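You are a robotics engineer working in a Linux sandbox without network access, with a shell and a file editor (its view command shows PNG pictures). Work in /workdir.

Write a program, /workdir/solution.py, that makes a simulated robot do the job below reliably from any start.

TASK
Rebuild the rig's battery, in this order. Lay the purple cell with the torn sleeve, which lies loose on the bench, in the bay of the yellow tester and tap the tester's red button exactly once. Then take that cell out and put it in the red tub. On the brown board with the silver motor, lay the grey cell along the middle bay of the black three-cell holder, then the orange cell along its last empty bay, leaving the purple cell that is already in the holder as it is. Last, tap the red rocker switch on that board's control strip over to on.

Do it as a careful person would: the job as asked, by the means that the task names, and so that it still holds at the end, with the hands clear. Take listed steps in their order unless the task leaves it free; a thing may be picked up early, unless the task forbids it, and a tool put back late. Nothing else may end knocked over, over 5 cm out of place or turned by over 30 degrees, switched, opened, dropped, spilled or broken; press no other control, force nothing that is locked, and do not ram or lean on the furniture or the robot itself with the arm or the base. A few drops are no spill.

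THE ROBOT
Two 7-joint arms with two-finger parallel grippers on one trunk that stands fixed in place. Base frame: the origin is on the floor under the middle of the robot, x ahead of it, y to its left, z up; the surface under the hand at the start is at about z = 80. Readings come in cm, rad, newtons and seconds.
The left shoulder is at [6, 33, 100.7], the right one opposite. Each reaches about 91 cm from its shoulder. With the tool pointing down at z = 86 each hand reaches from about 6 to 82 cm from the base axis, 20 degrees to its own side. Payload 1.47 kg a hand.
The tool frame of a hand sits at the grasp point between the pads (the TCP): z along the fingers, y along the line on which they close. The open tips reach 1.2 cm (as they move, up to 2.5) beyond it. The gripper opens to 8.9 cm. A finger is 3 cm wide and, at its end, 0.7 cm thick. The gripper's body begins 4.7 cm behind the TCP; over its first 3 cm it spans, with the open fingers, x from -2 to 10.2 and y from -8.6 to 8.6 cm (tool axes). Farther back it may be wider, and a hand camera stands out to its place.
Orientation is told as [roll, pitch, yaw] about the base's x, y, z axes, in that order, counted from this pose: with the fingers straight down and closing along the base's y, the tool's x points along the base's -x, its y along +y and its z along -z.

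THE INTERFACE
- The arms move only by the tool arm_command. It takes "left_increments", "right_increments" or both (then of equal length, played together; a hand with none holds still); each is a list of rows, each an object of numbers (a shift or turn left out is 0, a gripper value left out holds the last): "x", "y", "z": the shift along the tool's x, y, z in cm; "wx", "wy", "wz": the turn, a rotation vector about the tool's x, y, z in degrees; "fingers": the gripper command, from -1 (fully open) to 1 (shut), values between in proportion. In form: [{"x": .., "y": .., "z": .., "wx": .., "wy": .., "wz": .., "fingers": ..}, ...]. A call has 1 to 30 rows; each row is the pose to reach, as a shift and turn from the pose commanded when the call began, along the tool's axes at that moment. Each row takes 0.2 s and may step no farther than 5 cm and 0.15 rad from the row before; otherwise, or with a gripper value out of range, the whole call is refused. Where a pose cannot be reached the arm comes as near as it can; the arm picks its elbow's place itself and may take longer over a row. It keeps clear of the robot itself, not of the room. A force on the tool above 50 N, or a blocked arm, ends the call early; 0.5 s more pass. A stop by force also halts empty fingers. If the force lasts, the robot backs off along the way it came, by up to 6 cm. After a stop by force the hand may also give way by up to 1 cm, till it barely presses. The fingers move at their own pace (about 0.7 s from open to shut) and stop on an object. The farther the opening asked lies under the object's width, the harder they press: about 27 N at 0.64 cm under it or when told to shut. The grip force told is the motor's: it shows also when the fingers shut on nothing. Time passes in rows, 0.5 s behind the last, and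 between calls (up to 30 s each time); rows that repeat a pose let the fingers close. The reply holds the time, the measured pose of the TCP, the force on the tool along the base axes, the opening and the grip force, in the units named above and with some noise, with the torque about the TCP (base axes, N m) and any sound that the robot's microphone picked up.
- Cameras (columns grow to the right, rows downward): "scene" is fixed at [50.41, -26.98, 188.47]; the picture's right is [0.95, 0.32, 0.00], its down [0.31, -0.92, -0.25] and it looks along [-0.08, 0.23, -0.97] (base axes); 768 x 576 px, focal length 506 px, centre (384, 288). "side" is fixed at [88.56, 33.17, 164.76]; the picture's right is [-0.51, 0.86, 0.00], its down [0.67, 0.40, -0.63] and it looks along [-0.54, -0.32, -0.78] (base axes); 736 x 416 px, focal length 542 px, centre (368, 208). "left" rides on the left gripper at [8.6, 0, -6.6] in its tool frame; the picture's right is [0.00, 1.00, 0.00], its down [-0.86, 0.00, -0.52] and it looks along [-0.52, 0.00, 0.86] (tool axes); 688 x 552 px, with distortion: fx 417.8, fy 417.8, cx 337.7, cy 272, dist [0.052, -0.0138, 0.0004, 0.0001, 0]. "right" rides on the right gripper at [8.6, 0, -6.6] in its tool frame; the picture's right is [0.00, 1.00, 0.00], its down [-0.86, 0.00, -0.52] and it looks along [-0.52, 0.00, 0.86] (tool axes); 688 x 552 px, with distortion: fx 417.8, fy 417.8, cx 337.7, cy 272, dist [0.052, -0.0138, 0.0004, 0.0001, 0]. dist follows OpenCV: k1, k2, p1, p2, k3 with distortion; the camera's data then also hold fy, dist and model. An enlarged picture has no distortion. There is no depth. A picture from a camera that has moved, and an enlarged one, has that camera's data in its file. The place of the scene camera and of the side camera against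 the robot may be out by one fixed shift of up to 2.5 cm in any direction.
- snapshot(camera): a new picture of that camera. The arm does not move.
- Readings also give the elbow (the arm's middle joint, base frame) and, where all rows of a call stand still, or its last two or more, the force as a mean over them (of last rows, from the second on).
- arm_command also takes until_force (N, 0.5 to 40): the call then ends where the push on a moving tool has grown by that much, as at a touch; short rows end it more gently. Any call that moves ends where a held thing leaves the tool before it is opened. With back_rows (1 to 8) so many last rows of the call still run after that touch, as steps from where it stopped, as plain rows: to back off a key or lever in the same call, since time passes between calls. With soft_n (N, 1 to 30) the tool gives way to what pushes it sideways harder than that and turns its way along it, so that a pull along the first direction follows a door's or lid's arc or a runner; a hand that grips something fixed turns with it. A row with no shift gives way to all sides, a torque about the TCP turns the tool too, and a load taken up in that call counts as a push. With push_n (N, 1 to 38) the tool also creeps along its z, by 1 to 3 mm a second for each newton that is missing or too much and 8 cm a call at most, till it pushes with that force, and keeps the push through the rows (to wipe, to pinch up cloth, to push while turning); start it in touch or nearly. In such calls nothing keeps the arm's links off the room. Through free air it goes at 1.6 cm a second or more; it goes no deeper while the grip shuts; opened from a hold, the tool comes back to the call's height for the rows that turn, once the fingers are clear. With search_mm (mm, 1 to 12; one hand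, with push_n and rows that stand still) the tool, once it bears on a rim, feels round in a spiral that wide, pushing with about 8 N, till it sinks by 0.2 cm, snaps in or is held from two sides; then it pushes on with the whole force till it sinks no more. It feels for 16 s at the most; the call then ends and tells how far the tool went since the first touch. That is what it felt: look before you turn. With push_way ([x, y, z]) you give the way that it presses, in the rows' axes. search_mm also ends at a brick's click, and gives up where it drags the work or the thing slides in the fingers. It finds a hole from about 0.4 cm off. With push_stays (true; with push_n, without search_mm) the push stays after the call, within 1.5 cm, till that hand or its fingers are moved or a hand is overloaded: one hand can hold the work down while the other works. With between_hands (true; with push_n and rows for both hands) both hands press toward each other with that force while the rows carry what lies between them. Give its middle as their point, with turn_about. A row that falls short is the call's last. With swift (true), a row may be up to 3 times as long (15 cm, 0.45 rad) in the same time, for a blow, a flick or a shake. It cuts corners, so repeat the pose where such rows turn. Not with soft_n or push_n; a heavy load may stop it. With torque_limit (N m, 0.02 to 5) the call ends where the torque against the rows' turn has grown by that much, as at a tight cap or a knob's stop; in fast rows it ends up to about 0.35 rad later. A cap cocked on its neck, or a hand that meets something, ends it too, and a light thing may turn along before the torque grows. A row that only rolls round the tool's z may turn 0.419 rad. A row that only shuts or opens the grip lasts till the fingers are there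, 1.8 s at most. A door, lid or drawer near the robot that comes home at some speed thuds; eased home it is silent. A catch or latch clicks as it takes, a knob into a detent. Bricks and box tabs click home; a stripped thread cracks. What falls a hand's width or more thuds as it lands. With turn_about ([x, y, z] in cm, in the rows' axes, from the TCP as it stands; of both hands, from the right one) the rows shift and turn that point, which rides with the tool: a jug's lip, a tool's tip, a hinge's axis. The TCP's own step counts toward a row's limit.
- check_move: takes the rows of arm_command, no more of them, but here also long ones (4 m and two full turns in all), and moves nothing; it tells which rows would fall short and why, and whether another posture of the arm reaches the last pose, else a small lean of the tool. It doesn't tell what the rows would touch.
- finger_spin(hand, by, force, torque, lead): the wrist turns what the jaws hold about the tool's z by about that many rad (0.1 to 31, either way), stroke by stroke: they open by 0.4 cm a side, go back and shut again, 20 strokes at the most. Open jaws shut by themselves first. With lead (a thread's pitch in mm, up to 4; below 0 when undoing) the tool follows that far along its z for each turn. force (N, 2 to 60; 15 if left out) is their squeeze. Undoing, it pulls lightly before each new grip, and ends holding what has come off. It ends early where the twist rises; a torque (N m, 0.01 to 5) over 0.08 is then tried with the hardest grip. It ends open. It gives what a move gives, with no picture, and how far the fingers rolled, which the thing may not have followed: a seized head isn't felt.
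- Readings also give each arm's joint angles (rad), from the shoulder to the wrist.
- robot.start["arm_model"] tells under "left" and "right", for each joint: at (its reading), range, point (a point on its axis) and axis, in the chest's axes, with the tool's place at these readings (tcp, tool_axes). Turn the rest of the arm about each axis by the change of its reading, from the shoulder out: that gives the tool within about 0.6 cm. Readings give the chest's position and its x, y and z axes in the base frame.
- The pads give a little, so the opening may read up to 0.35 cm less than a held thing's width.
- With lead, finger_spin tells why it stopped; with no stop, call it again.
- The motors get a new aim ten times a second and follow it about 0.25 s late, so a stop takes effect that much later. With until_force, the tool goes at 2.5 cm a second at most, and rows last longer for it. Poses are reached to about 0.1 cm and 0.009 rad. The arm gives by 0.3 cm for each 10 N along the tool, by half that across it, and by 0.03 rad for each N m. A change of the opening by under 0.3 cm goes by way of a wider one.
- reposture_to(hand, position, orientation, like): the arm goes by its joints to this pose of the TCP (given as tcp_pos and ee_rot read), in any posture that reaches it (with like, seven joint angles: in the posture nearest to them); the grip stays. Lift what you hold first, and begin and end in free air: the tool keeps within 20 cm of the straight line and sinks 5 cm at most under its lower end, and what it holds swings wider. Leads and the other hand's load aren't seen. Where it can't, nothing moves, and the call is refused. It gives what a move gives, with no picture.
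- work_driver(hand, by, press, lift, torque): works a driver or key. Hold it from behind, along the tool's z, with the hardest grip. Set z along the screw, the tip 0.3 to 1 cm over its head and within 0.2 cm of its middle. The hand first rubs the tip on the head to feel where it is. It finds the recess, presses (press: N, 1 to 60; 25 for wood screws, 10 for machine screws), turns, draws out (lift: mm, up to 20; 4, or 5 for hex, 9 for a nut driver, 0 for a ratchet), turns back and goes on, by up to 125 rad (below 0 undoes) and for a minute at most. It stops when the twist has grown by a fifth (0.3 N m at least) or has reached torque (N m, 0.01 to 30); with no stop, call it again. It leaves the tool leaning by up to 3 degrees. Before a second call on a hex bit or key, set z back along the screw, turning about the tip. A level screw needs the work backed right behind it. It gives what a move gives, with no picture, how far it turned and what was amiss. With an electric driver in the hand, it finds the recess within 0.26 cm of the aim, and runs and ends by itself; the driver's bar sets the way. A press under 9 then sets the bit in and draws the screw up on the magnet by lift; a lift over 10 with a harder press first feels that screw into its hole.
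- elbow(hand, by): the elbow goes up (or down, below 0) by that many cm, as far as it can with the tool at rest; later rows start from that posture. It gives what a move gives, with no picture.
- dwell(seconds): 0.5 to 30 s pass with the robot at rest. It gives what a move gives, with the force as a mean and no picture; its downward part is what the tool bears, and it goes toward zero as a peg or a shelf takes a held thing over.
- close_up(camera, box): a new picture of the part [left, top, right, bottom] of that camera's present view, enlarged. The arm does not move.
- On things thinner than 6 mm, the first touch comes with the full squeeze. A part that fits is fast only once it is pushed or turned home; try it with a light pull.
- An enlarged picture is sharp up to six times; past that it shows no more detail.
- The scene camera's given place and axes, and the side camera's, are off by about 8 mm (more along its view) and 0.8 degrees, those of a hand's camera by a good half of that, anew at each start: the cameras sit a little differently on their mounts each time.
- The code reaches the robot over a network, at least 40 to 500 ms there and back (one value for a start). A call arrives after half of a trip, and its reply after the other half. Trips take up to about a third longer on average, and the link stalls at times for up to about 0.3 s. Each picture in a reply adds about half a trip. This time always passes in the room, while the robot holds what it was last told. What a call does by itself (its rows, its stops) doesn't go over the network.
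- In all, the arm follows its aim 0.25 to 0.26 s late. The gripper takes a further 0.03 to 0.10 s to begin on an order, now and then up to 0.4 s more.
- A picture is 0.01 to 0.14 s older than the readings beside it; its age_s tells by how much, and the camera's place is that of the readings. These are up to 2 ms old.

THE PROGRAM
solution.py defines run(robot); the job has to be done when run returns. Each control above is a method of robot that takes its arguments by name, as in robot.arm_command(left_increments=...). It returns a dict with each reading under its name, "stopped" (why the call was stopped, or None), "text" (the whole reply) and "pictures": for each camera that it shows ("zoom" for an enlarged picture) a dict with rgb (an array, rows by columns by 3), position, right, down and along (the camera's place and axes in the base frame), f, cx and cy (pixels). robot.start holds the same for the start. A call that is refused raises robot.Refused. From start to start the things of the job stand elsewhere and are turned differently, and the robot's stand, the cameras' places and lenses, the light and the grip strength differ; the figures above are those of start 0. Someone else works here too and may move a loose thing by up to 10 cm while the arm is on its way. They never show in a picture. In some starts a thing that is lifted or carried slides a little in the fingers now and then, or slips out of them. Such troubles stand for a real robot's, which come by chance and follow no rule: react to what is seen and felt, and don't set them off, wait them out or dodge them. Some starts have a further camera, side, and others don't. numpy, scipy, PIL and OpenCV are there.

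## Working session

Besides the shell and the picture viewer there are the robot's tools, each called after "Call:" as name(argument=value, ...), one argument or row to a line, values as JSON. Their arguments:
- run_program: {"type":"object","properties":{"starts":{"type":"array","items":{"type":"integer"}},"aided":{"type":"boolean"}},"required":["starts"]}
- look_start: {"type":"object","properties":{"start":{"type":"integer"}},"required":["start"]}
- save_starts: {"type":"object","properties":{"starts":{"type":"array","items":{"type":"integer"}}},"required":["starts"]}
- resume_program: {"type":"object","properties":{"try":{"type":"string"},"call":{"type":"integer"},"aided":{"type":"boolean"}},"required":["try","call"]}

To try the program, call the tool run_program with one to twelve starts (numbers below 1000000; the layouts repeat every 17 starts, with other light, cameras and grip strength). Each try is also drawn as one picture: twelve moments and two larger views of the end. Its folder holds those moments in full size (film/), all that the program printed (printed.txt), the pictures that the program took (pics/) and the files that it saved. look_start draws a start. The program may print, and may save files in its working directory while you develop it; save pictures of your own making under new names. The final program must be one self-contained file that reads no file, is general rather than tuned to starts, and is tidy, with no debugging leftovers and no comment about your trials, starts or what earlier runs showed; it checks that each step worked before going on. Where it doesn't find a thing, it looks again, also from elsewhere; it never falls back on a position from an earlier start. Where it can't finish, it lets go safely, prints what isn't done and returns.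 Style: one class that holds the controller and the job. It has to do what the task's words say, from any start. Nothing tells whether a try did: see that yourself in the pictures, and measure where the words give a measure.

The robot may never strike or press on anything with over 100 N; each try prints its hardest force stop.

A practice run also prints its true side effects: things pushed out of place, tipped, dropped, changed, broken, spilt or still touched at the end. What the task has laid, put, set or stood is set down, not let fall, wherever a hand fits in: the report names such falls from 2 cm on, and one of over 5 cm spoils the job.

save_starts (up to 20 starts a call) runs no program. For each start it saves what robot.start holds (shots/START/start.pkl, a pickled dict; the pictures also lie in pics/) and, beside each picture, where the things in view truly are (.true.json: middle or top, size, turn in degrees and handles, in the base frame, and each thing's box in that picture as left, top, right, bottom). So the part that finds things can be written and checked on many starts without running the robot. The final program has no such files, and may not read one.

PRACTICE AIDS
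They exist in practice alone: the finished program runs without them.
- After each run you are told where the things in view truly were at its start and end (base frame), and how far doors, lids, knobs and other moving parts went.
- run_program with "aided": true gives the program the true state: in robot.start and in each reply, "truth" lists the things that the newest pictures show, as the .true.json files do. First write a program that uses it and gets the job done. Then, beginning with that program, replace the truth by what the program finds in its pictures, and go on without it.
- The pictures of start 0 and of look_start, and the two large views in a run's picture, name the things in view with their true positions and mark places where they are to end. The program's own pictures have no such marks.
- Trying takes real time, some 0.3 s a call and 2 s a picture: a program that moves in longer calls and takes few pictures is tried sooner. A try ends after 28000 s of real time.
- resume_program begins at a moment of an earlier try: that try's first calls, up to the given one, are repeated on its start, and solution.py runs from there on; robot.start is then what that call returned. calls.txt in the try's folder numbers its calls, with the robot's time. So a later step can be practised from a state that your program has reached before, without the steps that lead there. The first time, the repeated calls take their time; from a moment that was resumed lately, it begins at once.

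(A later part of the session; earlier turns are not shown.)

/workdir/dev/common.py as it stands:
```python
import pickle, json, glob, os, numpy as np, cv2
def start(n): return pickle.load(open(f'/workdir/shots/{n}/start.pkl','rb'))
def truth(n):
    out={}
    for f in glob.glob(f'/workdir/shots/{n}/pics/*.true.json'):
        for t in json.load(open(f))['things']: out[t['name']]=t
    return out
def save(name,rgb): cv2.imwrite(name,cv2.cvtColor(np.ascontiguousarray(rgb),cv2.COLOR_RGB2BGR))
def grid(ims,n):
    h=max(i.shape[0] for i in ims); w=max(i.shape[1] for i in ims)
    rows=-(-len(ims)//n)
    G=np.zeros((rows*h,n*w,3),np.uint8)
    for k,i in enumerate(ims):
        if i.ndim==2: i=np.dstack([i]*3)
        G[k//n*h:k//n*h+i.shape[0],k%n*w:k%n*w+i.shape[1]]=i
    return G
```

View /workdir/dev/g1.png

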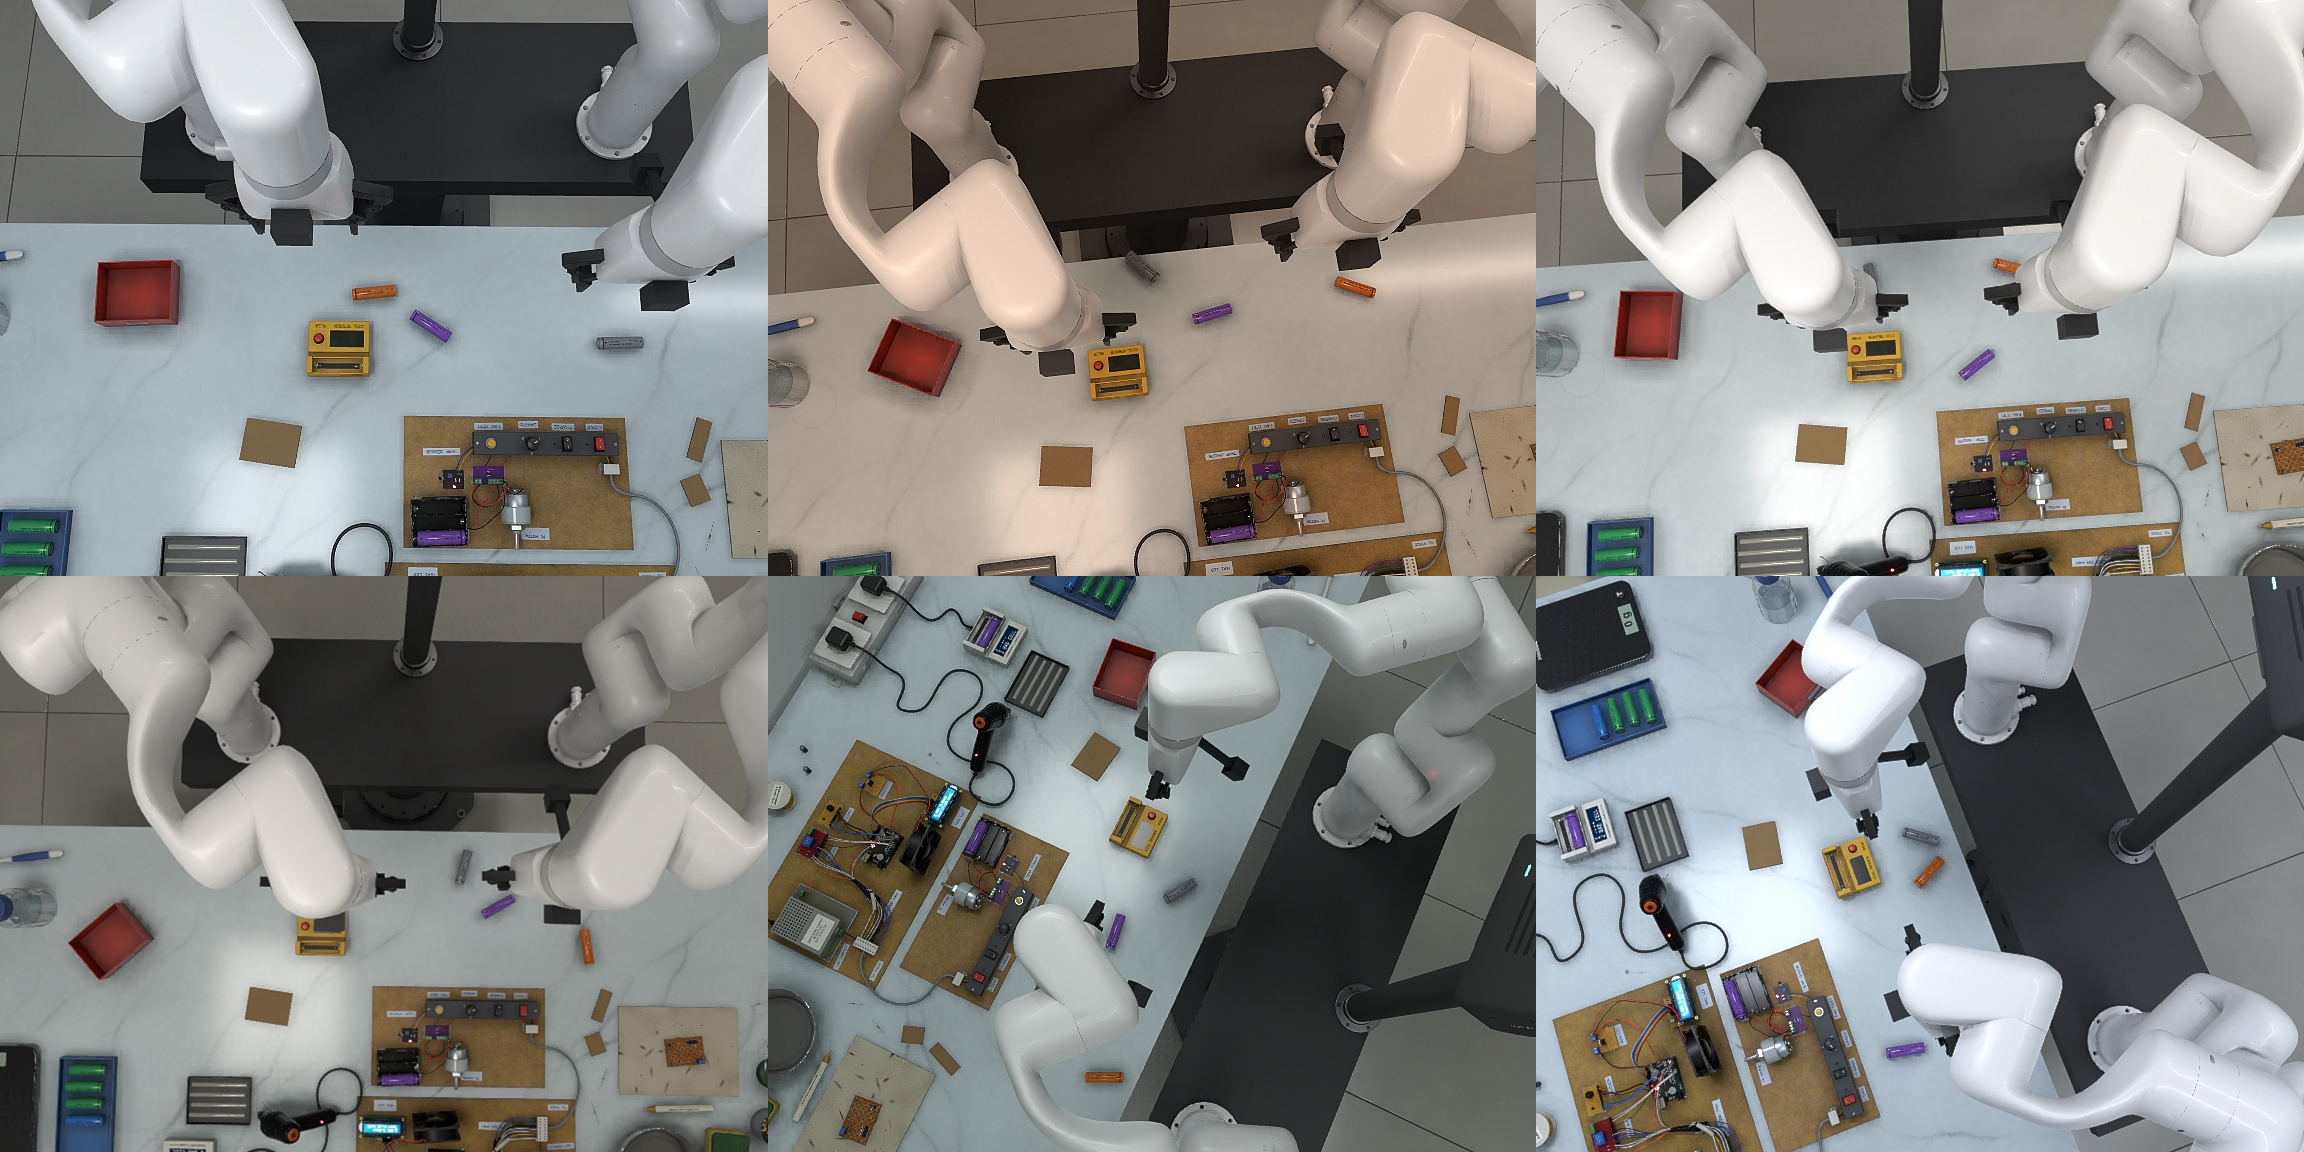

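```bash
cd /workdir; cat > dev/base.py <<'E'
import numpy as np, cv2, pickle, time
from scipy.spatial.transform import Rotation as Rot, Slerp
R0=np.diag([-1.,1,-1])
def rot(rpy): return Rot.from_euler('xyz',rpy).as_matrix()@R0
def rotd(r,p,y): return rot(np.radians([r,p,y]))
class X:
    def __init__(s,robot):
        s.r=robot; s.s=robot.start; s.n=0; s.log=[]
        s.cmd={h:s.pose(h) for h in ('left','right')}
        s.T={}
        s.upd(robot.start)
    def upd(s,rep):
        if 'left_tcp_pos' in rep: s.s=rep
        for t in (rep.get('truth') or []) if not isinstance(rep.get('truth'),dict) else rep['truth']['things']: s.T[t['name']]=t
        return rep
    def pose(s,h): return np.array(s.s[h+'_tcp_pos'],float),rot(s.s[h+'_ee_rot'])
    def rows(s,h,p,R,step=3.0,ang=0.12,f=None):
        p0,Ra=s.cmd[h]
        d=Ra.T@(np.array(p)-p0); w=Rot.from_matrix(Ra.T@R).as_rotvec()
        n=int(max(1,np.ceil(np.linalg.norm(d)/step),np.ceil(np.linalg.norm(w)/ang)))
        out=[]
        for k in range(1,n+1):
            a=d*k/n; b=np.degrees(w*k/n)
            r=dict(x=a[0],y=a[1],z=a[2],wx=b[0],wy=b[1],wz=b[2])
            r={k:float(v) for k,v in r.items()}
            if f is not None: r['fingers']=f
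            out.append(r)
        return out
    def go(s,h,p,R=None,step=3.0,f=None,hold=0,**kw):
        if R is None: R=s.cmd[h][1]
        while True:
            rows=s.rows(h,p,R,step,f=f)
            more=len(rows)+hold>30
            rows=rows[:25] if more else rows+[rows[-1]]*hold
            rep=s.upd(s.r.arm_command(**{h+'_increments':rows},**kw))
            p0,Ra=s.cmd[h]; l=rows[-1]
            s.cmd[h]=(p0+Ra@[l['x'],l['y'],l['z']],Ra@Rot.from_rotvec(np.radians([l['wx'],l['wy'],l['wz']])).as_matrix())
            if rep['stopped']:
                s.cmd[h]=s.pose(h); break
            if not more: break
        print('go',h,np.round(p,2),'->',rep[h+'_tcp_pos'],rep[h+'_ee_rot'],'F',rep[h+'_ft_force'],'gap',rep[h+'_finger_gap'],rep[h+'_grasp_force'],'j',rep[h+'_joint angles'],'t',rep['time_s'],rep['stopped'],[l for l in rep['text'].split('\n') if not l.startswith(('left_','right_','time_s','chest'))], list(rep['pictures']))
        return rep
    def snap(s,cam,tag,box=None):
        rep=s.upd(s.r.snapshot(camera=cam) if box is None else s.r.close_up(camera=cam,box=[int(b) for b in box]))
        pic=rep['pictures'][cam if box is None else 'zoom']
        s.log.append(dict(tag=tag,cam=cam,pic=pic,box=box,state={k:v for k,v in s.s.items() if k not in('pictures',)},T=dict(s.T)))
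        cv2.imwrite(f'x_{tag}.png',pic['rgb'][...,::-1])
        return pic
    def dump(s): pickle.dump(s.log,open('log.pkl','wb'))
    def proj(s,pic,P):
        d=np.array(P)-pic['position']; z=d@pic['along']
        return np.array([pic['cx']+pic['f']*(d@pic['right'])/z,pic['cy']+pic['f']*(d@pic['down'])/z])
    def zoom(s,cam,tag,pic,P,half):
        u=s.proj(pic,P); r=half*pic['f']/((np.array(P)-pic['position'])@pic['along'])
        H,W=pic['rgb'].shape[:2]
        return s.snap(cam,tag,[max(0,u[0]-r),max(0,u[1]-r*.8),min(W,u[0]+r),min(H,u[1]+r*.8)])
E
cat > dev/e1.py <<'E'
def run(robot):
    x=X(robot)
    print(type(robot.start.get('truth')), dir(robot))
    bay=np.array(x.T['tester bay']['top']); hb=np.array(x.T['centre holder bay']['top']); sw=np.array(x.T['load switch']['centre'])
    x.go('right',bay+[0,0,8],rotd(0,0,0)); p=x.snap('right','t0'); x.zoom('right','t0z',p,bay,5)
    x.go('right',bay+[-1,0,6],rotd(0,0,-90)); p=x.snap('right','t1'); x.zoom('right','t1z',p,bay,4)
    x.snap('side','side0'); p=x.snap('side','side1'); x.zoom('side','sidez',p,bay+[0,0,5],12)
    x.go('right',bay+[0,0,12],rotd(0,0,-90))
    x.go('right',hb+[-1,0,12],rotd(0,0,-90))
    x.go('right',hb+[-1,0,8],rotd(0,0,-90)); p=x.snap('right','h1'); x.zoom('right','h1z',p,hb,5)
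    x.go('right',hb+[-1,0,8],rotd(0,0,0)); p=x.snap('right','h0'); x.zoom('right','h0z',p,hb,5)
    x.go('right',hb+[0,0,14],rotd(0,0,0),f=1); p=x.snap('right','closed')
    x.go('right',[40,-20,100],rotd(0,0,0),f=-1)
    x.go('left',sw+[0,0,6],rotd(0,0,0)); p=x.snap('left','s0'); x.zoom('left','s0z',p,sw,4)
    x.go('left',sw+[0,0,6],rotd(0,0,90)); p=x.snap('left','s1'); x.zoom('left','s1z',p,sw,4)
    x.go('left',hb+[-3,0,14],rotd(0,0,90))
    x.go('left',hb+[-3,0,8],rotd(0,0,90));p=x.snap('left','h2'); x.zoom('left','h2z',p,hb,5)
    x.dump()
E
cat dev/base.py dev/e1.py > solution.py
```

```text
(no output)
```

Call:
run_program(
  starts=[0],
  aided=true,
)

```text
start 0: the program ran to its end; ended at 30 s after 30 calls; force stops 0; side effects: none; picture: runs/002_start0/film.png
truly, at the start (base frame, cm): lithium cell with the torn sleeve middle [40.2, 13.4, 80.9], turned -123.0 degrees; tester bay top [48.0, -16.8, 81.3], turned -90.0 degrees; test button middle [44.1, -19.9, 82.3], slid to -0.0 (shut 0.0, open 0.2); spent cell tub middle [35.8, -45.1, 82.0], turned -19.0 degrees; grey lithium cell middle [48.6, 22.0, 80.9], turned 59.0 degrees; centre holder bay top [69.6, -2.8, 80.4], turned -88.0 degrees; orange lithium cell middle [35.0, 30.4, 80.9], turned 76.0 degrees; front holder bay top [67.6, -2.4, 80.4], turned -88.0 degrees; load switch middle [58.8, 20.0, 82.4], turned to -12.0 degrees (shut -12.0, open 12.0); cell tester middle [45.4, -17.0, 81.5], turned -90.0 degrees; tester bay spring middle [48.0, -20.2, 82.2], slid to -0.16 (shut -0.2, open 0.1); charge switch middle [58.8, 15.5, 82.4], turned to -12.0 degrees (shut -12.0, open 12.0); speed dial middle [58.8, 10.5, 82.9], turned to 0.0 degrees (shut 0.0, open 240.0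); fibreboard offcut middle [58.0, 35.0, 80.1], turned -20.0 degrees; fan test button middle [58.8, 4.8, 82.5], slid to -0.0 (shut 0.0, open 0.2); battery board middle [64.0, 8.5, 82.2], turned -90.0 degrees
truly, at the end (base frame, cm): lithium cell with the torn sleeve middle [40.2, 13.4, 80.9], turned -123.0 degrees; tester bay top [48.0, -16.8, 81.3], turned -90.0 degrees; test button middle [44.1, -19.9, 82.3], slid to -0.0 (shut 0.0, open 0.2); spent cell tub middle [35.8, -45.1, 82.0], turned -19.0 degrees; grey lithium cell middle [48.6, 22.0, 80.9], turned 59.0 degrees; centre holder bay top [69.6, -2.8, 80.4], turned -88.0 degrees; orange lithium cell middle [35.0, 30.4, 80.9], turned 76.0 degrees; front holder bay top [67.6, -2.4, 80.4], turned -88.0 degrees; load switch middle [58.8, 20.0, 82.4], turned to -12.0 degrees (shut -12.0, open 12.0); red motor wire middle [65.7, 4.3, 83.8]; black battery wire middle [67.6, 4.7, 83.1]; red battery wire middle [67.4, 3.5, 81.5]; black current sensor link wire middle [66.2, 4.0, 81.0]; centre holder bay spring middle [69.4, 0.7, 81.4], slid to -0.16 (shut -0.2, open 0.1); fan test button middle [58.8, 4.8, 82.5], slid to -0.0 (shut 0.0, open 0.2); purple lithium cell middle [71.5, -2.2, 81.4], turned 92.0 degrees
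truly, parts that move: test button slides from 0 (shut) to 2 (open) mm: -0 at the start, -0 to -0 on the way, -0 at the end; load switch turns from -12 (shut) to 12 (open) degrees: -12 at the start, -12 to -12 on the way, -12 at the end; tester bay spring slides from -2 (shut) to 1 (open) mm: -1.6 at the start, -1.6 to -1.6 on the way, -1.6 at the end; charge switch turns from -12 (shut) to 12 (open) degrees: -12 at the start, -12 to -12 on the way, -12 at the end; speed dial turns from 0 (shut) to 240 (open) degrees: 0 at the start, 0 to 0 on the way, 0 at the end; fan test button slides from 0 (shut) to 2 (open) mm: -0 at the start, -0 to -0 on the way, -0 at the end; front holder bay spring slides from -2 (shut) to 1 (open) mm: -1.6 at the start, -1.6 to -1.6 on the way, -1.6 at the end; back holder bay spring slides from -2 (shut) to 1 (open) mm: -0.1 at the start, -0.1 to -0.1 on the way, -0.1 at the end
one ["right joints allow a turn about the tool's z of: [4.189, -2.618]"] []
go right [68.6 -2.8 92.4] -> [68.73, -2.68, 92.45] [0.0, 0.0, -1.573] F [0.9, 0.2, 0.5] gap 8.84 0.0 j [0.627, 1.021, -0.503, 0.674, 0.424, 1.511, -1.25] t 10.1 None ["right joints allow a turn about the tool's z of: [4.363, -1.92]"] []
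go right [68.6 -2.8 88.4] -> [68.6, -2.75, 88.45] [0.0, 0.002, -1.571] F [0.4, 0.5, -0.3] gap 8.84 0.2 j [0.67, 0.993, -0.499, 0.852, 0.422, 1.375, -1.276] t 11.2 None ["right joints allow a turn about the tool's z of: [4.363, -1.92]"] []
go right [68.6 -2.8 88.4] -> [68.64, -2.77, 88.4] [0.0, -0.001, 0.0] F [0.3, -0.3, 0.1] gap 8.84 0.1 j [0.571, 0.958, -0.265, 0.862, 0.22, 1.342, -2.777] t 14.8 None ["right joints allow a turn about the tool's z of: [5.934, -0.349]"] []
go right [69.6 -2.8 94.4] -> [69.37, -2.85, 93.35] [0.0, -0.002, 0.005] F [0.4, 0.9, 0.2] gap 0.01 21.8 j [0.487, 1.134, -0.222, 0.386, 0.201, 1.627, -2.742] t 16.3 None ['right hand out of reach, approached as far as the arm can: row 3 (row 3: the arm is stretched; short by 1.1 cm and 0.0 rad)', "right joints allow a turn about the tool's z of: [5.76, -0.349]"] []
go right [ 40 -20 100] -> [39.66, -19.95, 98.88] [0.0, -0.005, 0.004] F [0.4, 0.0, -0.1] gap 8.89 0.2 j [0.562, -0.393, -0.168, 2.36, -0.072, 1.164, -2.71] t 19.7 None ["right joints allow a turn about the tool's z of: [6.283, -0.349]"] []
go left [58.8 20.  88.4] -> [58.76, 20.04, 88.38] [0.0, 0.0, 0.0] F [-0.7, 0.0, -0.1] gap 8.88 0.0 j [2.492, -0.576, -2.093, 1.838, -0.569, 1.068, -2.522] t 22.2 None ["left joints allow a turn about the tool's z of: [0.698, -5.76]"] []
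go left [58.8 20.  88.4] -> [58.8, 19.99, 88.38] [0.0, 0.0, 1.574] F [-0.7, 0.0, -0.1] gap 8.88 0.1 j [2.686, -0.449, -2.347, 1.85, -0.375, 1.0, -1.072] t 25.9 None ["left joints allow a turn about the tool's z of: [2.269, -4.189]"] []
go left [66.6 -2.8 94.4] -> [64.88, 1.85, 93.13] [-0.001, 0.004, 1.573] F [-0.8, -0.4, 0.5] gap 8.88 0.1 j [3.056, -1.244, -1.588, 0.988, -1.286, 1.731, -0.646] t 28.4 None ['left hand out of reach, approached as far as the arm can: row 8 (row 8: joint 1 at its end (1 is at the shoulder); short by 2.5 cm and 0.0 rad)', "left joints allow a turn about the tool's z of: [2.269, -3.665]"] []
go left [66.6 -2.8 88.4] -> [64.96, 1.81, 87.15] [-0.003, 0.002, 1.573] F [0.4, 0.1, 0.2] gap 8.88 0.0 j [3.004, -1.318, -1.63, 1.1, -1.319, 1.63, -0.607] t 29.4 None ["left joints allow a turn about the tool's z of: [2.443, -3.665]"] []
```

```bash
cd /workdir; ls runs/002_start0 runs/002_start0/pics; head -c 2500 runs/002_start0/printed.txt; cd dev; python3 -c "
from common import *
r=lambda t:cv2.imread(f'../runs/002_start0/x_{t}.png')[...,::-1]
save('v.png',grid([r(t) for t in ['t0','t0z','t1','t1z']],2))
save('v2.png',grid([r(t) for t in ['h0','h0z','h1','h1z']],2))
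save('v3.png',grid([r(t) for t in ['s0z','s1z','closed','h2z']],2))
"
```

```text
runs/002_start0:
calls.txt
film
film.png
log.pkl
pics
printed.txt
solution.py
x_closed.png
x_h0.png
x_h0z.png
x_h1.png
x_h1z.png
x_h2.png
x_h2z.png
x_s0.png
x_s0z.png
x_s1.png
x_s1z.png
x_side0.png
x_side1.png
x_sidez.png
x_t0.png
x_t0z.png
x_t1.png
x_t1z.png

runs/002_start0/pics:
000_left.json
000_left.png
000_right.json
000_right.png
000_scene.json
000_scene.png
000_side.json
000_side.png
002_right.json
002_right.png
003_zoom.json
003_zoom.png
006_right.json
006_right.png
007_zoom.json
007_zoom.png
008_side.json
008_side.png
009_side.json
009_side.png
010_zoom.json
010_zoom.png
015_right.json
015_right.png
016_zoom.json
016_zoom.png
018_right.json
018_right.png
019_zoom.json
019_zoom.png
022_right.json
022_right.png
026_left.json
026_left.png
027_zoom.json
027_zoom.png
029_left.json
029_left.png
030_zoom.json
030_zoom.png
034_left.json
034_left.png
035_zoom.json
035_zoom.png
<class 'list'> ['Refused', '__class__', '__delattr__', '__dict__', '__dir__', '__doc__', '__eq__', '__firstlineno__', '__format__', '__ge__', '__getattr__', '__getattribute__', '__getstate__', '__gt__', '__hash__', '__init__', '__init_subclass__', '__le__', '__lt__', '__module__', '__ne__', '__new__', '__reduce__', '__reduce_ex__', '__repr__', '__setattr__', '__sizeof__', '__static_attributes__', '__str__', '__subclasshook__', '__weakref__', '_answer', '_n', 'start']
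go right [ 48.  -16.8  89.3] -> [48.25, -17.02, 89.31] [0.0, 0.0, -0.002] F [1.0, -0.1, 0.1] gap 8.84 0.1 j [1.031, 0.042, -0.675, 2.227, 0.035, 0.881, -2.805] t 2.4 None ["right joints allow a turn about the tool's z of: [6.283, -0.175]"] []
go right [ 47.  -16.8  87.3] -> [47.0, -16.81, 87.32] [-0.003, -0.001, -1.576] F [0.1, -0.5, -0.5] gap 8.84 0.0 j [1.018, 0.045, -0.646, 2.286, 0.037, 0.822, -1.218] t 6.0 None ["right joints allow a turn about the tool's z of: [4.887, -1.745]"] []
go right [ 48.  -16.8  93.3] -> [47.92, -16.77, 93.47] [0.002, 0.002, -1.571] F [0.3, -0.4, 0.1] gap 8.84 0.0 j [1.005, -0.04, -0.63, 2.175, -0.028, 0.997, -1.18] t 7.7 None ["right joints allow a turn about the tool's z of: [4.189, -2.618]"] []
go right [68.6 -2.8 92.4] -> [68.73, -2.68, 92.45] [0.0, 0.0, -1.573] F [0.9, 0.2, 0.5] gap 8.84 0.0 j [0.627, 1.021, -0.503, 0.674, 0.424, 1.511, -1.25] t 10.1 None ["right joints allow a turn about the tool's z of: [4.363, -1.92]"] []
go right [68.6 -2.8 88.4] -> [68.6, -2.75, 88.45] [0.0, 0.002, -1.571] F [0.4, 0.5, -0.3] gap 8.84 0.2 j [0.67, 0.993, -0.499, 0.852, 0.422, 1.375, -1.276] t 11.2 None ["right joints allow a turn about the tool's z of: [4.363, -1.92]"] []
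go right [68.6 -2.8 88.4] -> [68.64, -2.77, 88.4] [0.0, -0.001, 0.0] F [0.3, -0.3, 0.1] gap 8.84 0.1 j [0.571, 0.958, -0.265, 0.862, 0.22, 1.342, -2.777] t 14.8 None ["right joints allow a turn about the tool's z of: [5.934, -0.349]"] []
go right [69.6 -2.8 94.4] -> [69.37, -2.85, 93.35] [0.0, -0.002, 0.005] F [0.4, 0.9, 0.2] gap 0.01 21.8 j [0.487, 1.134, -0.222, 0.386, 0.201, 1.627, -2.742] t 16.3 None ['right hand out of reach, approached as far as the arm can: row 3 (row 3: the arm is stretched; short by 1.1 cm and 0.0 rad)', "right joints allow a turn about the tool's z of: [5.76, -0.349]"] []
go right [ 40 -20 100] -> [39.66, -19.95, 98.88] [0.0, -0.005, 0.004] F [0.4, 0.0, -0.1] gap 8.89 0.2 j [0.562, -0.393, -0.168, 2.36, -0.072, 1.164, -2.71] t 19.7 None ["right joints allow a turn about the to
```

View /workdir/dev/v.png

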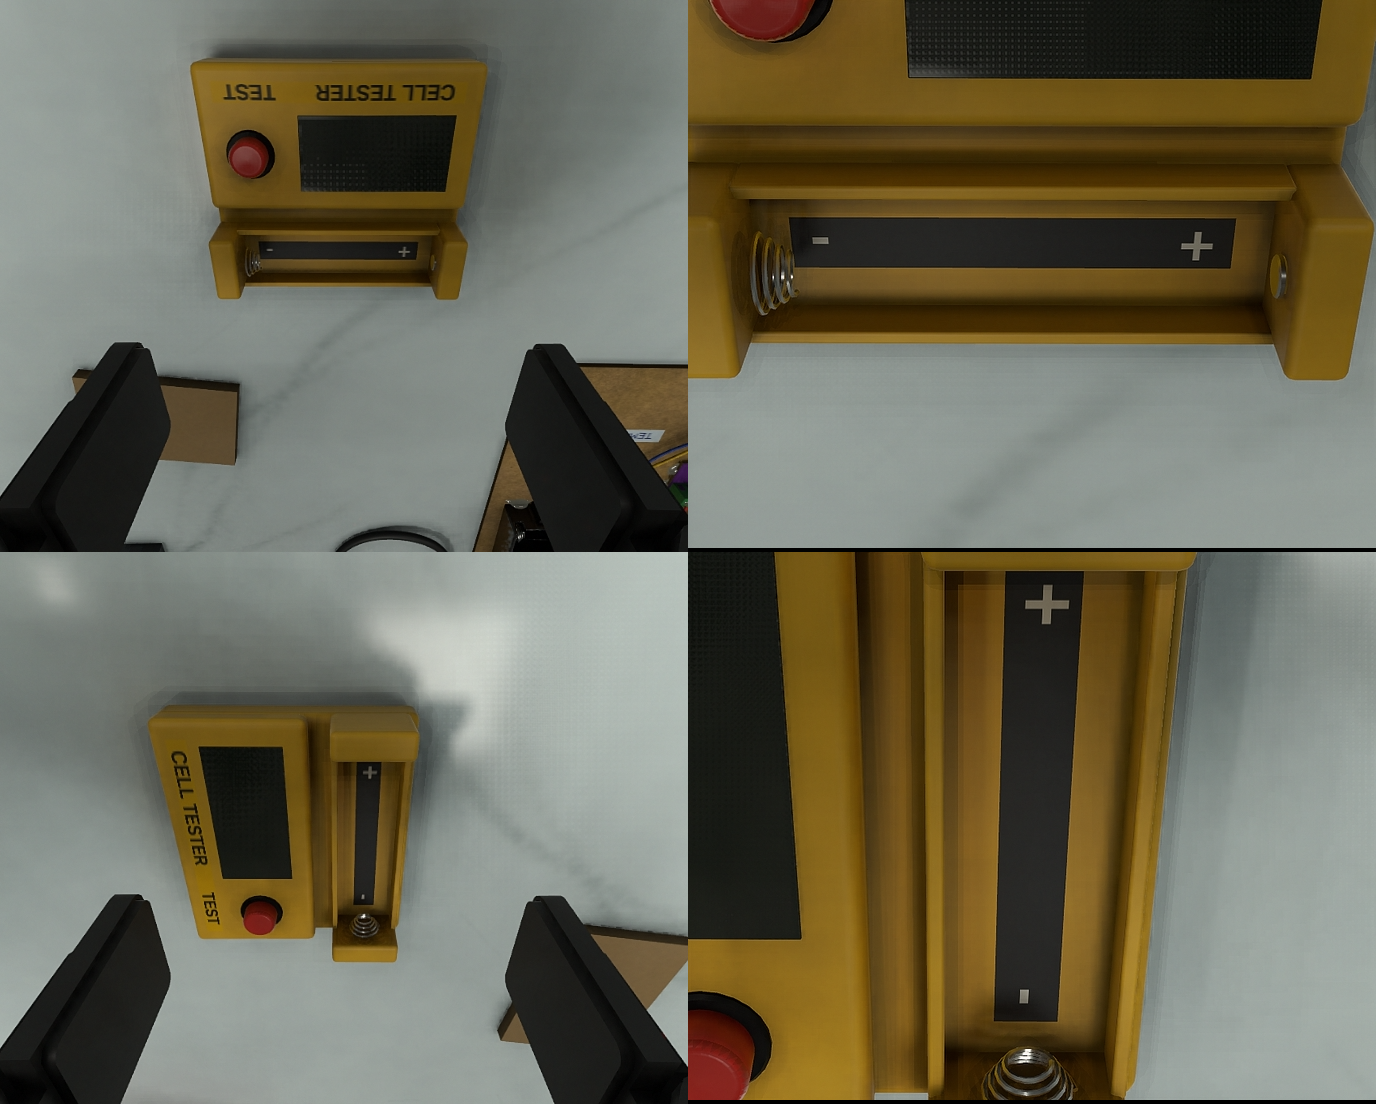

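View /workdir/dev/v2.png

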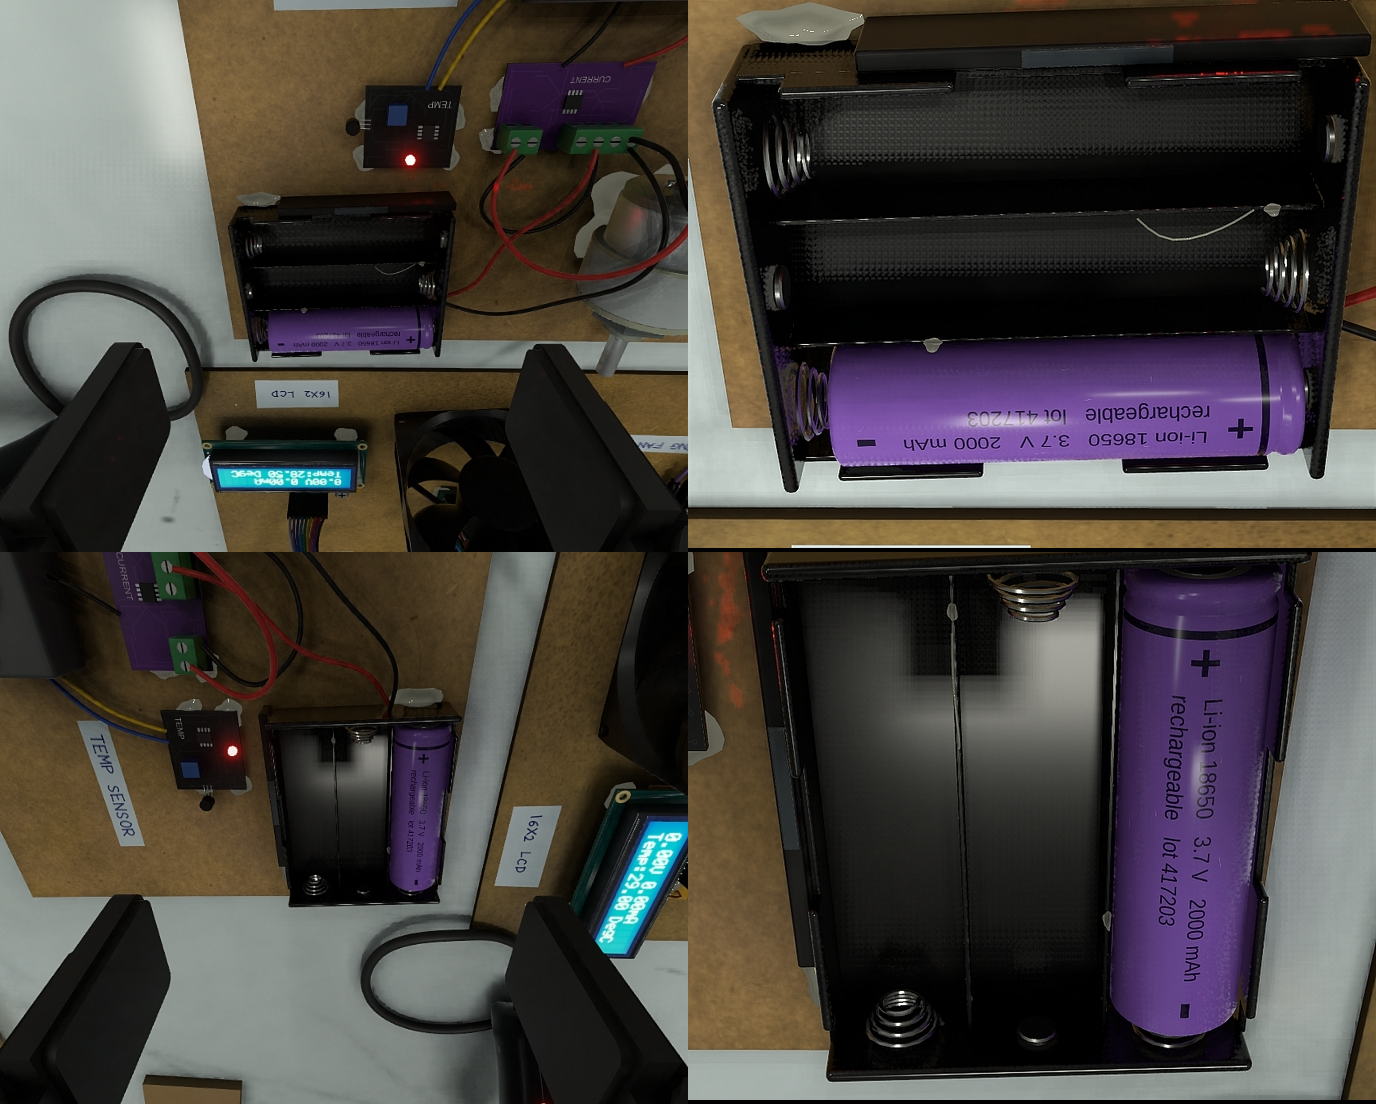

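View /workdir/dev/v3.png

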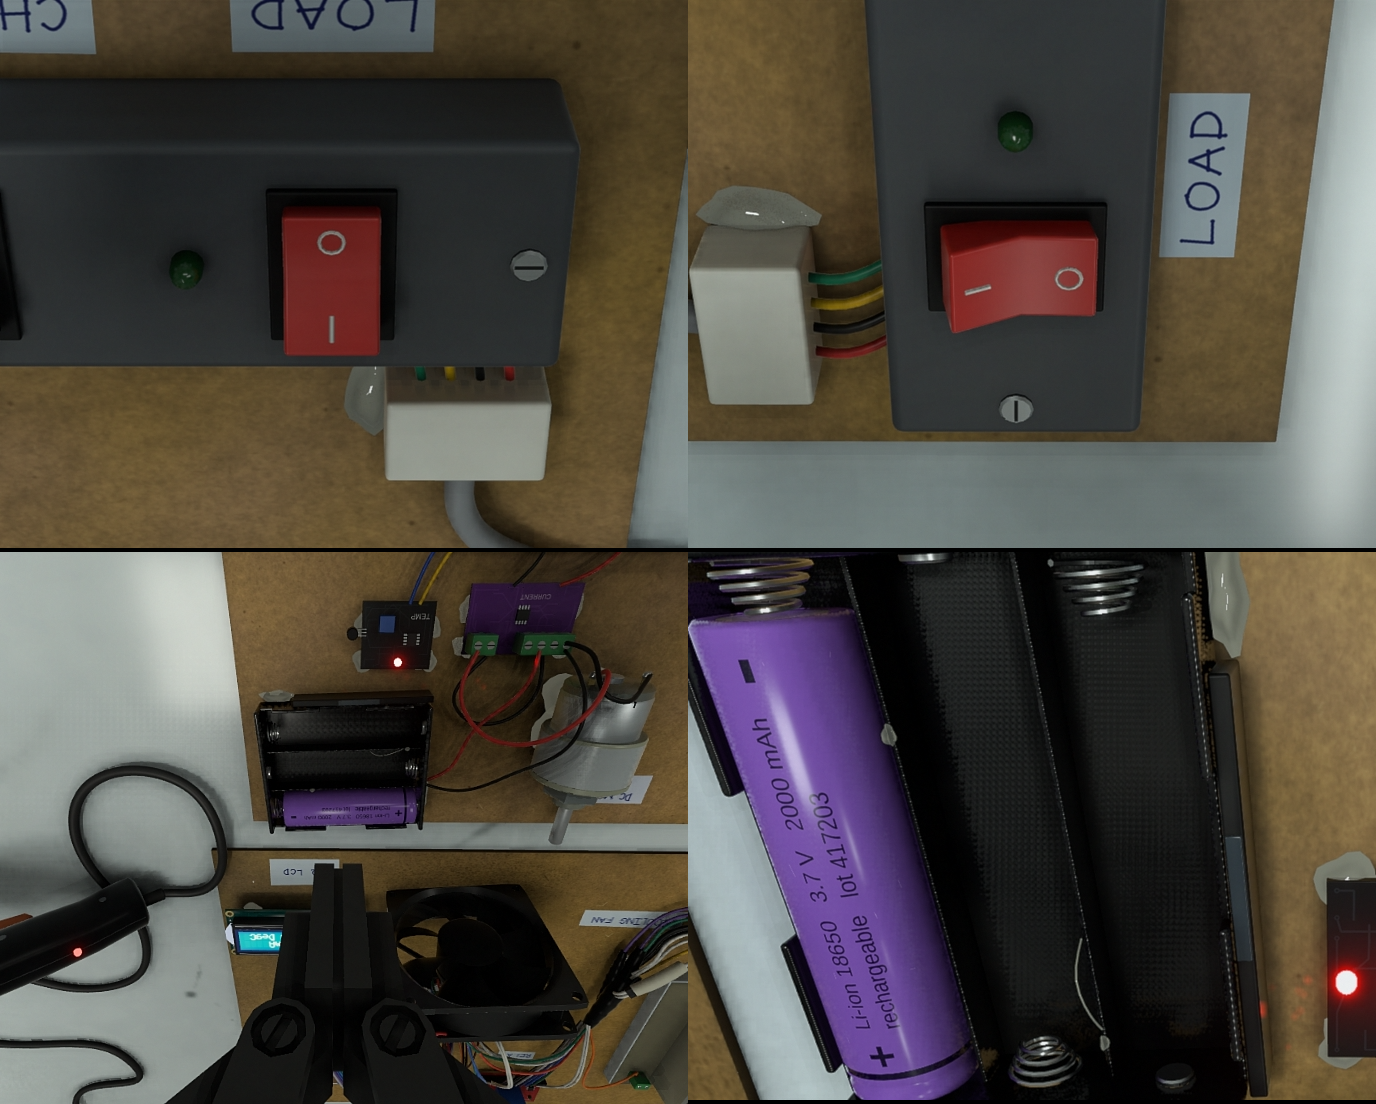

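```bash
cd /workdir; python3 - <<'E'
s=open('dev/base.py').read()
old=s[s.index("        print('go'"):s.index("        return rep\n    def snap")]
new='''        extra=[l for l in rep['text'].split('\\n') if not l.startswith(('left_','right_','time_s','chest')) and 'joints allow' not in l]
        print('go',h[0],np.round(p,2),'->',rep[h+'_tcp_pos'],rep[h+'_ee_rot'],'F',rep[h+'_ft_force'],'gap',rep[h+'_finger_gap'],rep[h+'_grasp_force'],rep['stopped'] or '',extra or '')
'''
s=s.replace(old,new)
s+='''    def tr(s,*names):
        for n in names:
            for k,t in s.T.items():
                if n in k: print('   T',k[:18],t.get('centre'),'yaw',t.get('yaw'),'tilt',t.get('tilt'),t.get('now',''))
def fing(gap): return float(np.clip(1-2*gap/8.9,-1,1))
'''
open('dev/base.py','w').write(s)
E
cat > dev/e2.py <<'E'
def run(robot):
    x=X(robot); h='right'
    bay=np.array(x.T['tester bay']['top']); c=x.T['lithium cell with the torn sleeve']
    for gap in (0,1.84,3.2,5):
        x.go(h,[36,-5,84],rotd(0,0,-90),f=fing(gap),hold=4)
        x.go(h,[36,-5,81],step=0.15,until_force=2)
        x.go(h,x.cmd[h][0],hold=3)
    x.go(h,[36,-5,90])
    P=np.array(c['centre']); yaw=c['yaw']  # + end away from the camera
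    x.go(h,P+[0,0,8],rotd(0,0,yaw),f=fing(4)); x.go(h,P+[0,0,8],hold=2); p=x.snap(h,'c0'); x.zoom(h,'c0z',p,P,4.5)
    x.go(h,[P[0],P[1],82.9],hold=2); x.go(h,x.cmd[h][0],f=1,hold=4)
    x.go(h,P+[0,0,8],hold=2); p=x.snap(h,'held'); x.tr('torn')
    x.snap(h,'heldz',[338-130,180,338+130,400])
    x.go(h,[bay[0],bay[1],89],rotd(0,0,-90)); x.go(h,x.cmd[h][0],rotd(0,0,-180)); x.go(h,x.cmd[h][0],rotd(0,0,-270),hold=2)
    x.go(h,[bay[0],bay[1],86],hold=2); p=x.snap(h,'over'); x.tr('torn')
    for z in np.arange(85.6,83.9,-0.1):
        r=x.go(h,[bay[0],bay[1],z],hold=2)
        if abs(r[h+'_ft_force'][2])>20: break
    p=x.snap(h,'in'); x.tr('torn','spring')
    x.go(h,x.cmd[h][0],f=fing(2.6),hold=4)
    x.go(h,[bay[0],bay[1],89],hold=2); p=x.snap(h,'after'); x.tr('torn','spring')
    x.dump()
E
cat dev/base.py dev/e2.py > solution.py
```

```text
(no output)
```

Call:
run_program(
  starts=[0],
  aided=true,
)

```text
start 0: the program ran to its end; ended at 72 s after 48 calls; force stops 0; side effects: none; picture: runs/003_start0/film.png
truly, at the start (base frame, cm): lithium cell with the torn sleeve middle [40.2, 13.4, 80.9], turned -123.0 degrees; tester bay top [48.0, -16.8, 81.3], turned -90.0 degrees; test button middle [44.1, -19.9, 82.3], slid to -0.0 (shut 0.0, open 0.2); spent cell tub middle [35.8, -45.1, 82.0], turned -19.0 degrees; grey lithium cell middle [48.6, 22.0, 80.9], turned 59.0 degrees; centre holder bay top [69.6, -2.8, 80.4], turned -88.0 degrees; orange lithium cell middle [35.0, 30.4, 80.9], turned 76.0 degrees; front holder bay top [67.6, -2.4, 80.4], turned -88.0 degrees; load switch middle [58.8, 20.0, 82.4], turned to -12.0 degrees (shut -12.0, open 12.0); cell tester middle [45.4, -17.0, 81.5], turned -90.0 degrees; tester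 bay spring middle [48.0, -20.2, 82.2], slid to -0.16 (shut -0.2, open 0.1); charge switch middle [58.8, 15.5, 82.4], turned to -12.0 degrees (shut -12.0, open 12.0); speed dial middle [58.8, 10.5, 82.9], turned to 0.0 degrees (shut 0.0, open 240.0); fibreboard offcut middle [58.0, 35.0, 80.1], turned -20.0 degrees; fan test button middle [58.8, 4.8, 82.5], slid to -0.0 (shut 0.0, open 0.2); battery board middle [64.0, 8.5, 82.2], turned -90.0 degrees
truly, at the end (base frame, cm): lithium cell with the torn sleeve middle [51.7, -22.8, 80.9], turned 100.0 degrees; tester bay top [48.0, -16.8, 81.3], turned -91.0 degrees; test button middle [44.0, -19.9, 82.3], slid to -0.0 (shut 0.0, open 0.2); spent cell tub middle [35.8, -45.1, 82.0], turned -19.0 degrees; grey lithium cell middle [48.6, 22.0, 80.9], turned 59.0 degrees; centre holder bay top [69.6, -2.8, 80.4], turned -88.0 degrees; orange lithium cell middle [35.0, 30.4, 80.9], turned 76.0 degrees; front holder bay top [67.6, -2.4, 80.4], turned -88.0 degrees; load switch middle [58.8, 20.0, 82.4], turned to -12.0 degrees (shut -12.0, open 12.0); tester bay spring middle [47.9, -20.3, 82.2], slid to -0.16 (shut -0.2, open 0.1); cell tester middle [45.4, -17.0, 81.5], turned -91.0 degrees; fibreboard mounting pad middle [59.0, -26.5, 80.3], turned -98.0 degrees; front holder bay spring middle [67.7, -5.8, 81.4], slid to -0.16 (shut -0.2, open 0.1); fan test button middle [58.8, 4.8, 82.5], slid to -0.0 (shut 0.0, open 0.2); glue gun middle [78.0, -20.9, 85.8], turned -90.0 degrees; glue gun trigger middle [78.0, -20.9, 83.8], turned to -0.0 degrees (shut 0.0, open 16.0)
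truly, parts that move: test button slides from 0 (shut) to 2 (open) mm: -0 at the start, -0 to -0 on the way, -0 at the end; load switch turns from -12 (shut) to 12 (open) degrees: -12 at the start, -12 to -12 on the way, -12 at the end; tester bay spring slides from -2 (shut) to 1 (open) mm: -1.6 at the start, -1.6 to -1.6 on the way, -1.6 at the end; charge switch turns from -12 (shut) to 12 (open) degrees: -12 at the start, -12 to -12 on the way, -12 at the end; speed dial turns from 0 (shut) to 240 (open) degrees: 0 at the start, 0 to 0 on the way, 0 at the end; fan test button slides from 0 (shut) to 2 (open) mm: -0 at the start, -0 to -0 on the way, -0 at the end; front holder bay spring slides from -2 (shut) to 1 (open) mm: -1.6 at the start, -1.6 to -1.6 on the way, -1.6 at the end; glue gun trigger turns from 0 (shut) to 16 (open) degrees: -0 at the start, -0 to -0 on the way, -0 at the end
3.4, 83.8] yaw 102.0 tilt 22 
go r [ 48.  -16.8  85.6] -> [50.7, -19.44, 85.83] [-0.001, -0.007, 1.69] F [0.2, -0.8, -1.6] gap 1.89 26.2  
go r [ 48.  -16.8  85.5] -> [50.7, -19.42, 85.72] [-0.001, -0.007, 1.69] F [0.2, 0.5, 0.0] gap 1.89 26.9  
go r [ 48.  -16.8  85.4] -> [50.68, -19.43, 85.61] [-0.001, -0.007, 1.69] F [0.1, -0.3, -1.0] gap 1.89 27.2  
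go r [ 48.  -16.8  85.3] -> [50.68, -19.43, 85.5] [-0.001, -0.007, 1.69] F [-0.6, -0.1, 0.4] gap 1.89 26.7  
go r [ 48.  -16.8  85.2] -> [50.68, -19.43, 85.51] [-0.001, -0.007, 1.69] F [0.6, -0.3, 0.2] gap 1.89 27.3  
go r [ 48.  -16.8  85.1] -> [50.63, -19.45, 85.4] [-0.003, -0.007, 1.69] F [0.8, -0.6, 1.0] gap 1.89 27.0  
go r [ 48.  -16.8  85. ] -> [50.63, -19.45, 85.39] [0.001, -0.005, 1.689] F [-0.6, -0.3, 5.3] gap 1.89 26.5  
go r [ 48.  -16.8  84.9] -> [50.68, -19.44, 85.38] [0.001, -0.005, 1.689] F [-2.0, -1.6, 6.0] gap 1.89 26.6  
go r [ 48.  -16.8  84.8] -> [50.69, -19.42, 85.4] [0.001, -0.005, 1.689] F [-1.0, 0.6, 9.5] gap 1.89 26.8  
go r [ 48.  -16.8  84.7] -> [50.81, -19.44, 85.37] [-0.001, -0.005, 1.689] F [0.3, -1.3, 7.6] gap 1.89 26.8  
go r [ 48.  -16.8  84.6] -> [50.78, -19.45, 85.38] [-0.001, -0.005, 1.689] F [-0.6, -0.1, 10.1] gap 1.89 26.9  
go r [ 48.  -16.8  84.5] -> [50.92, -19.43, 85.33] [-0.003, -0.003, 1.69] F [0.6, -2.0, 13.5] gap 1.89 27.1  
go r [ 48.  -16.8  84.4] -> [50.92, -19.43, 85.33] [-0.003, -0.003, 1.69] F [0.1, -1.5, 13.9] gap 1.89 27.3  
go r [ 48.  -16.8  84.3] -> [50.97, -19.43, 85.32] [-0.005, -0.003, 1.69] F [0.9, -1.4, 14.0] gap 1.89 27.2  
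go r [ 48.  -16.8  84.2] -> [51.08, -19.42, 85.29] [-0.007, -0.003, 1.689] F [2.6, -0.6, 15.2] gap 1.89 26.8  
go r [ 48.  -16.8  84.1] -> [51.01, -19.45, 85.31] [-0.007, -0.003, 1.689] F [2.0, -0.2, 16.3] gap 1.89 27.1  
go r [ 48.  -16.8  84. ] -> [51.12, -19.44, 85.29] [-0.007, 0.0, 1.689] F [3.3, -1.3, 18.3] gap 1.89 27.1  
   T lithium cell with  [51.9, -23.4, 82.9] yaw 102.0 tilt 22 
   T tester bay spring [48.4, -20.2, 82.3] yaw None tilt None -0.16
   T front holder bay s [67.7, -5.8, 81.4] yaw None tilt None -0.16
go r [ 48.  -16.8  84. ] -> [51.1, -19.45, 85.24] [-0.007, 0.0, 1.689] F [0.2, 1.1, 0.5] gap 2.57 0.0  
go r [ 48.  -16.8  89. ] -> [50.62, -19.53, 89.27] [-0.002, 0.0, 1.69] F [-0.6, 0.8, -0.1] gap 2.57 0.0  
   T lithium cell with  [51.7, -22.8, 80.9] yaw 100.0 tilt 20 
   T tester bay spring [47.9, -20.3, 82.2] yaw None tilt None -0.16
   T front holder bay s [67.7, -5.8, 81.4] yaw None tilt None -0.16
```

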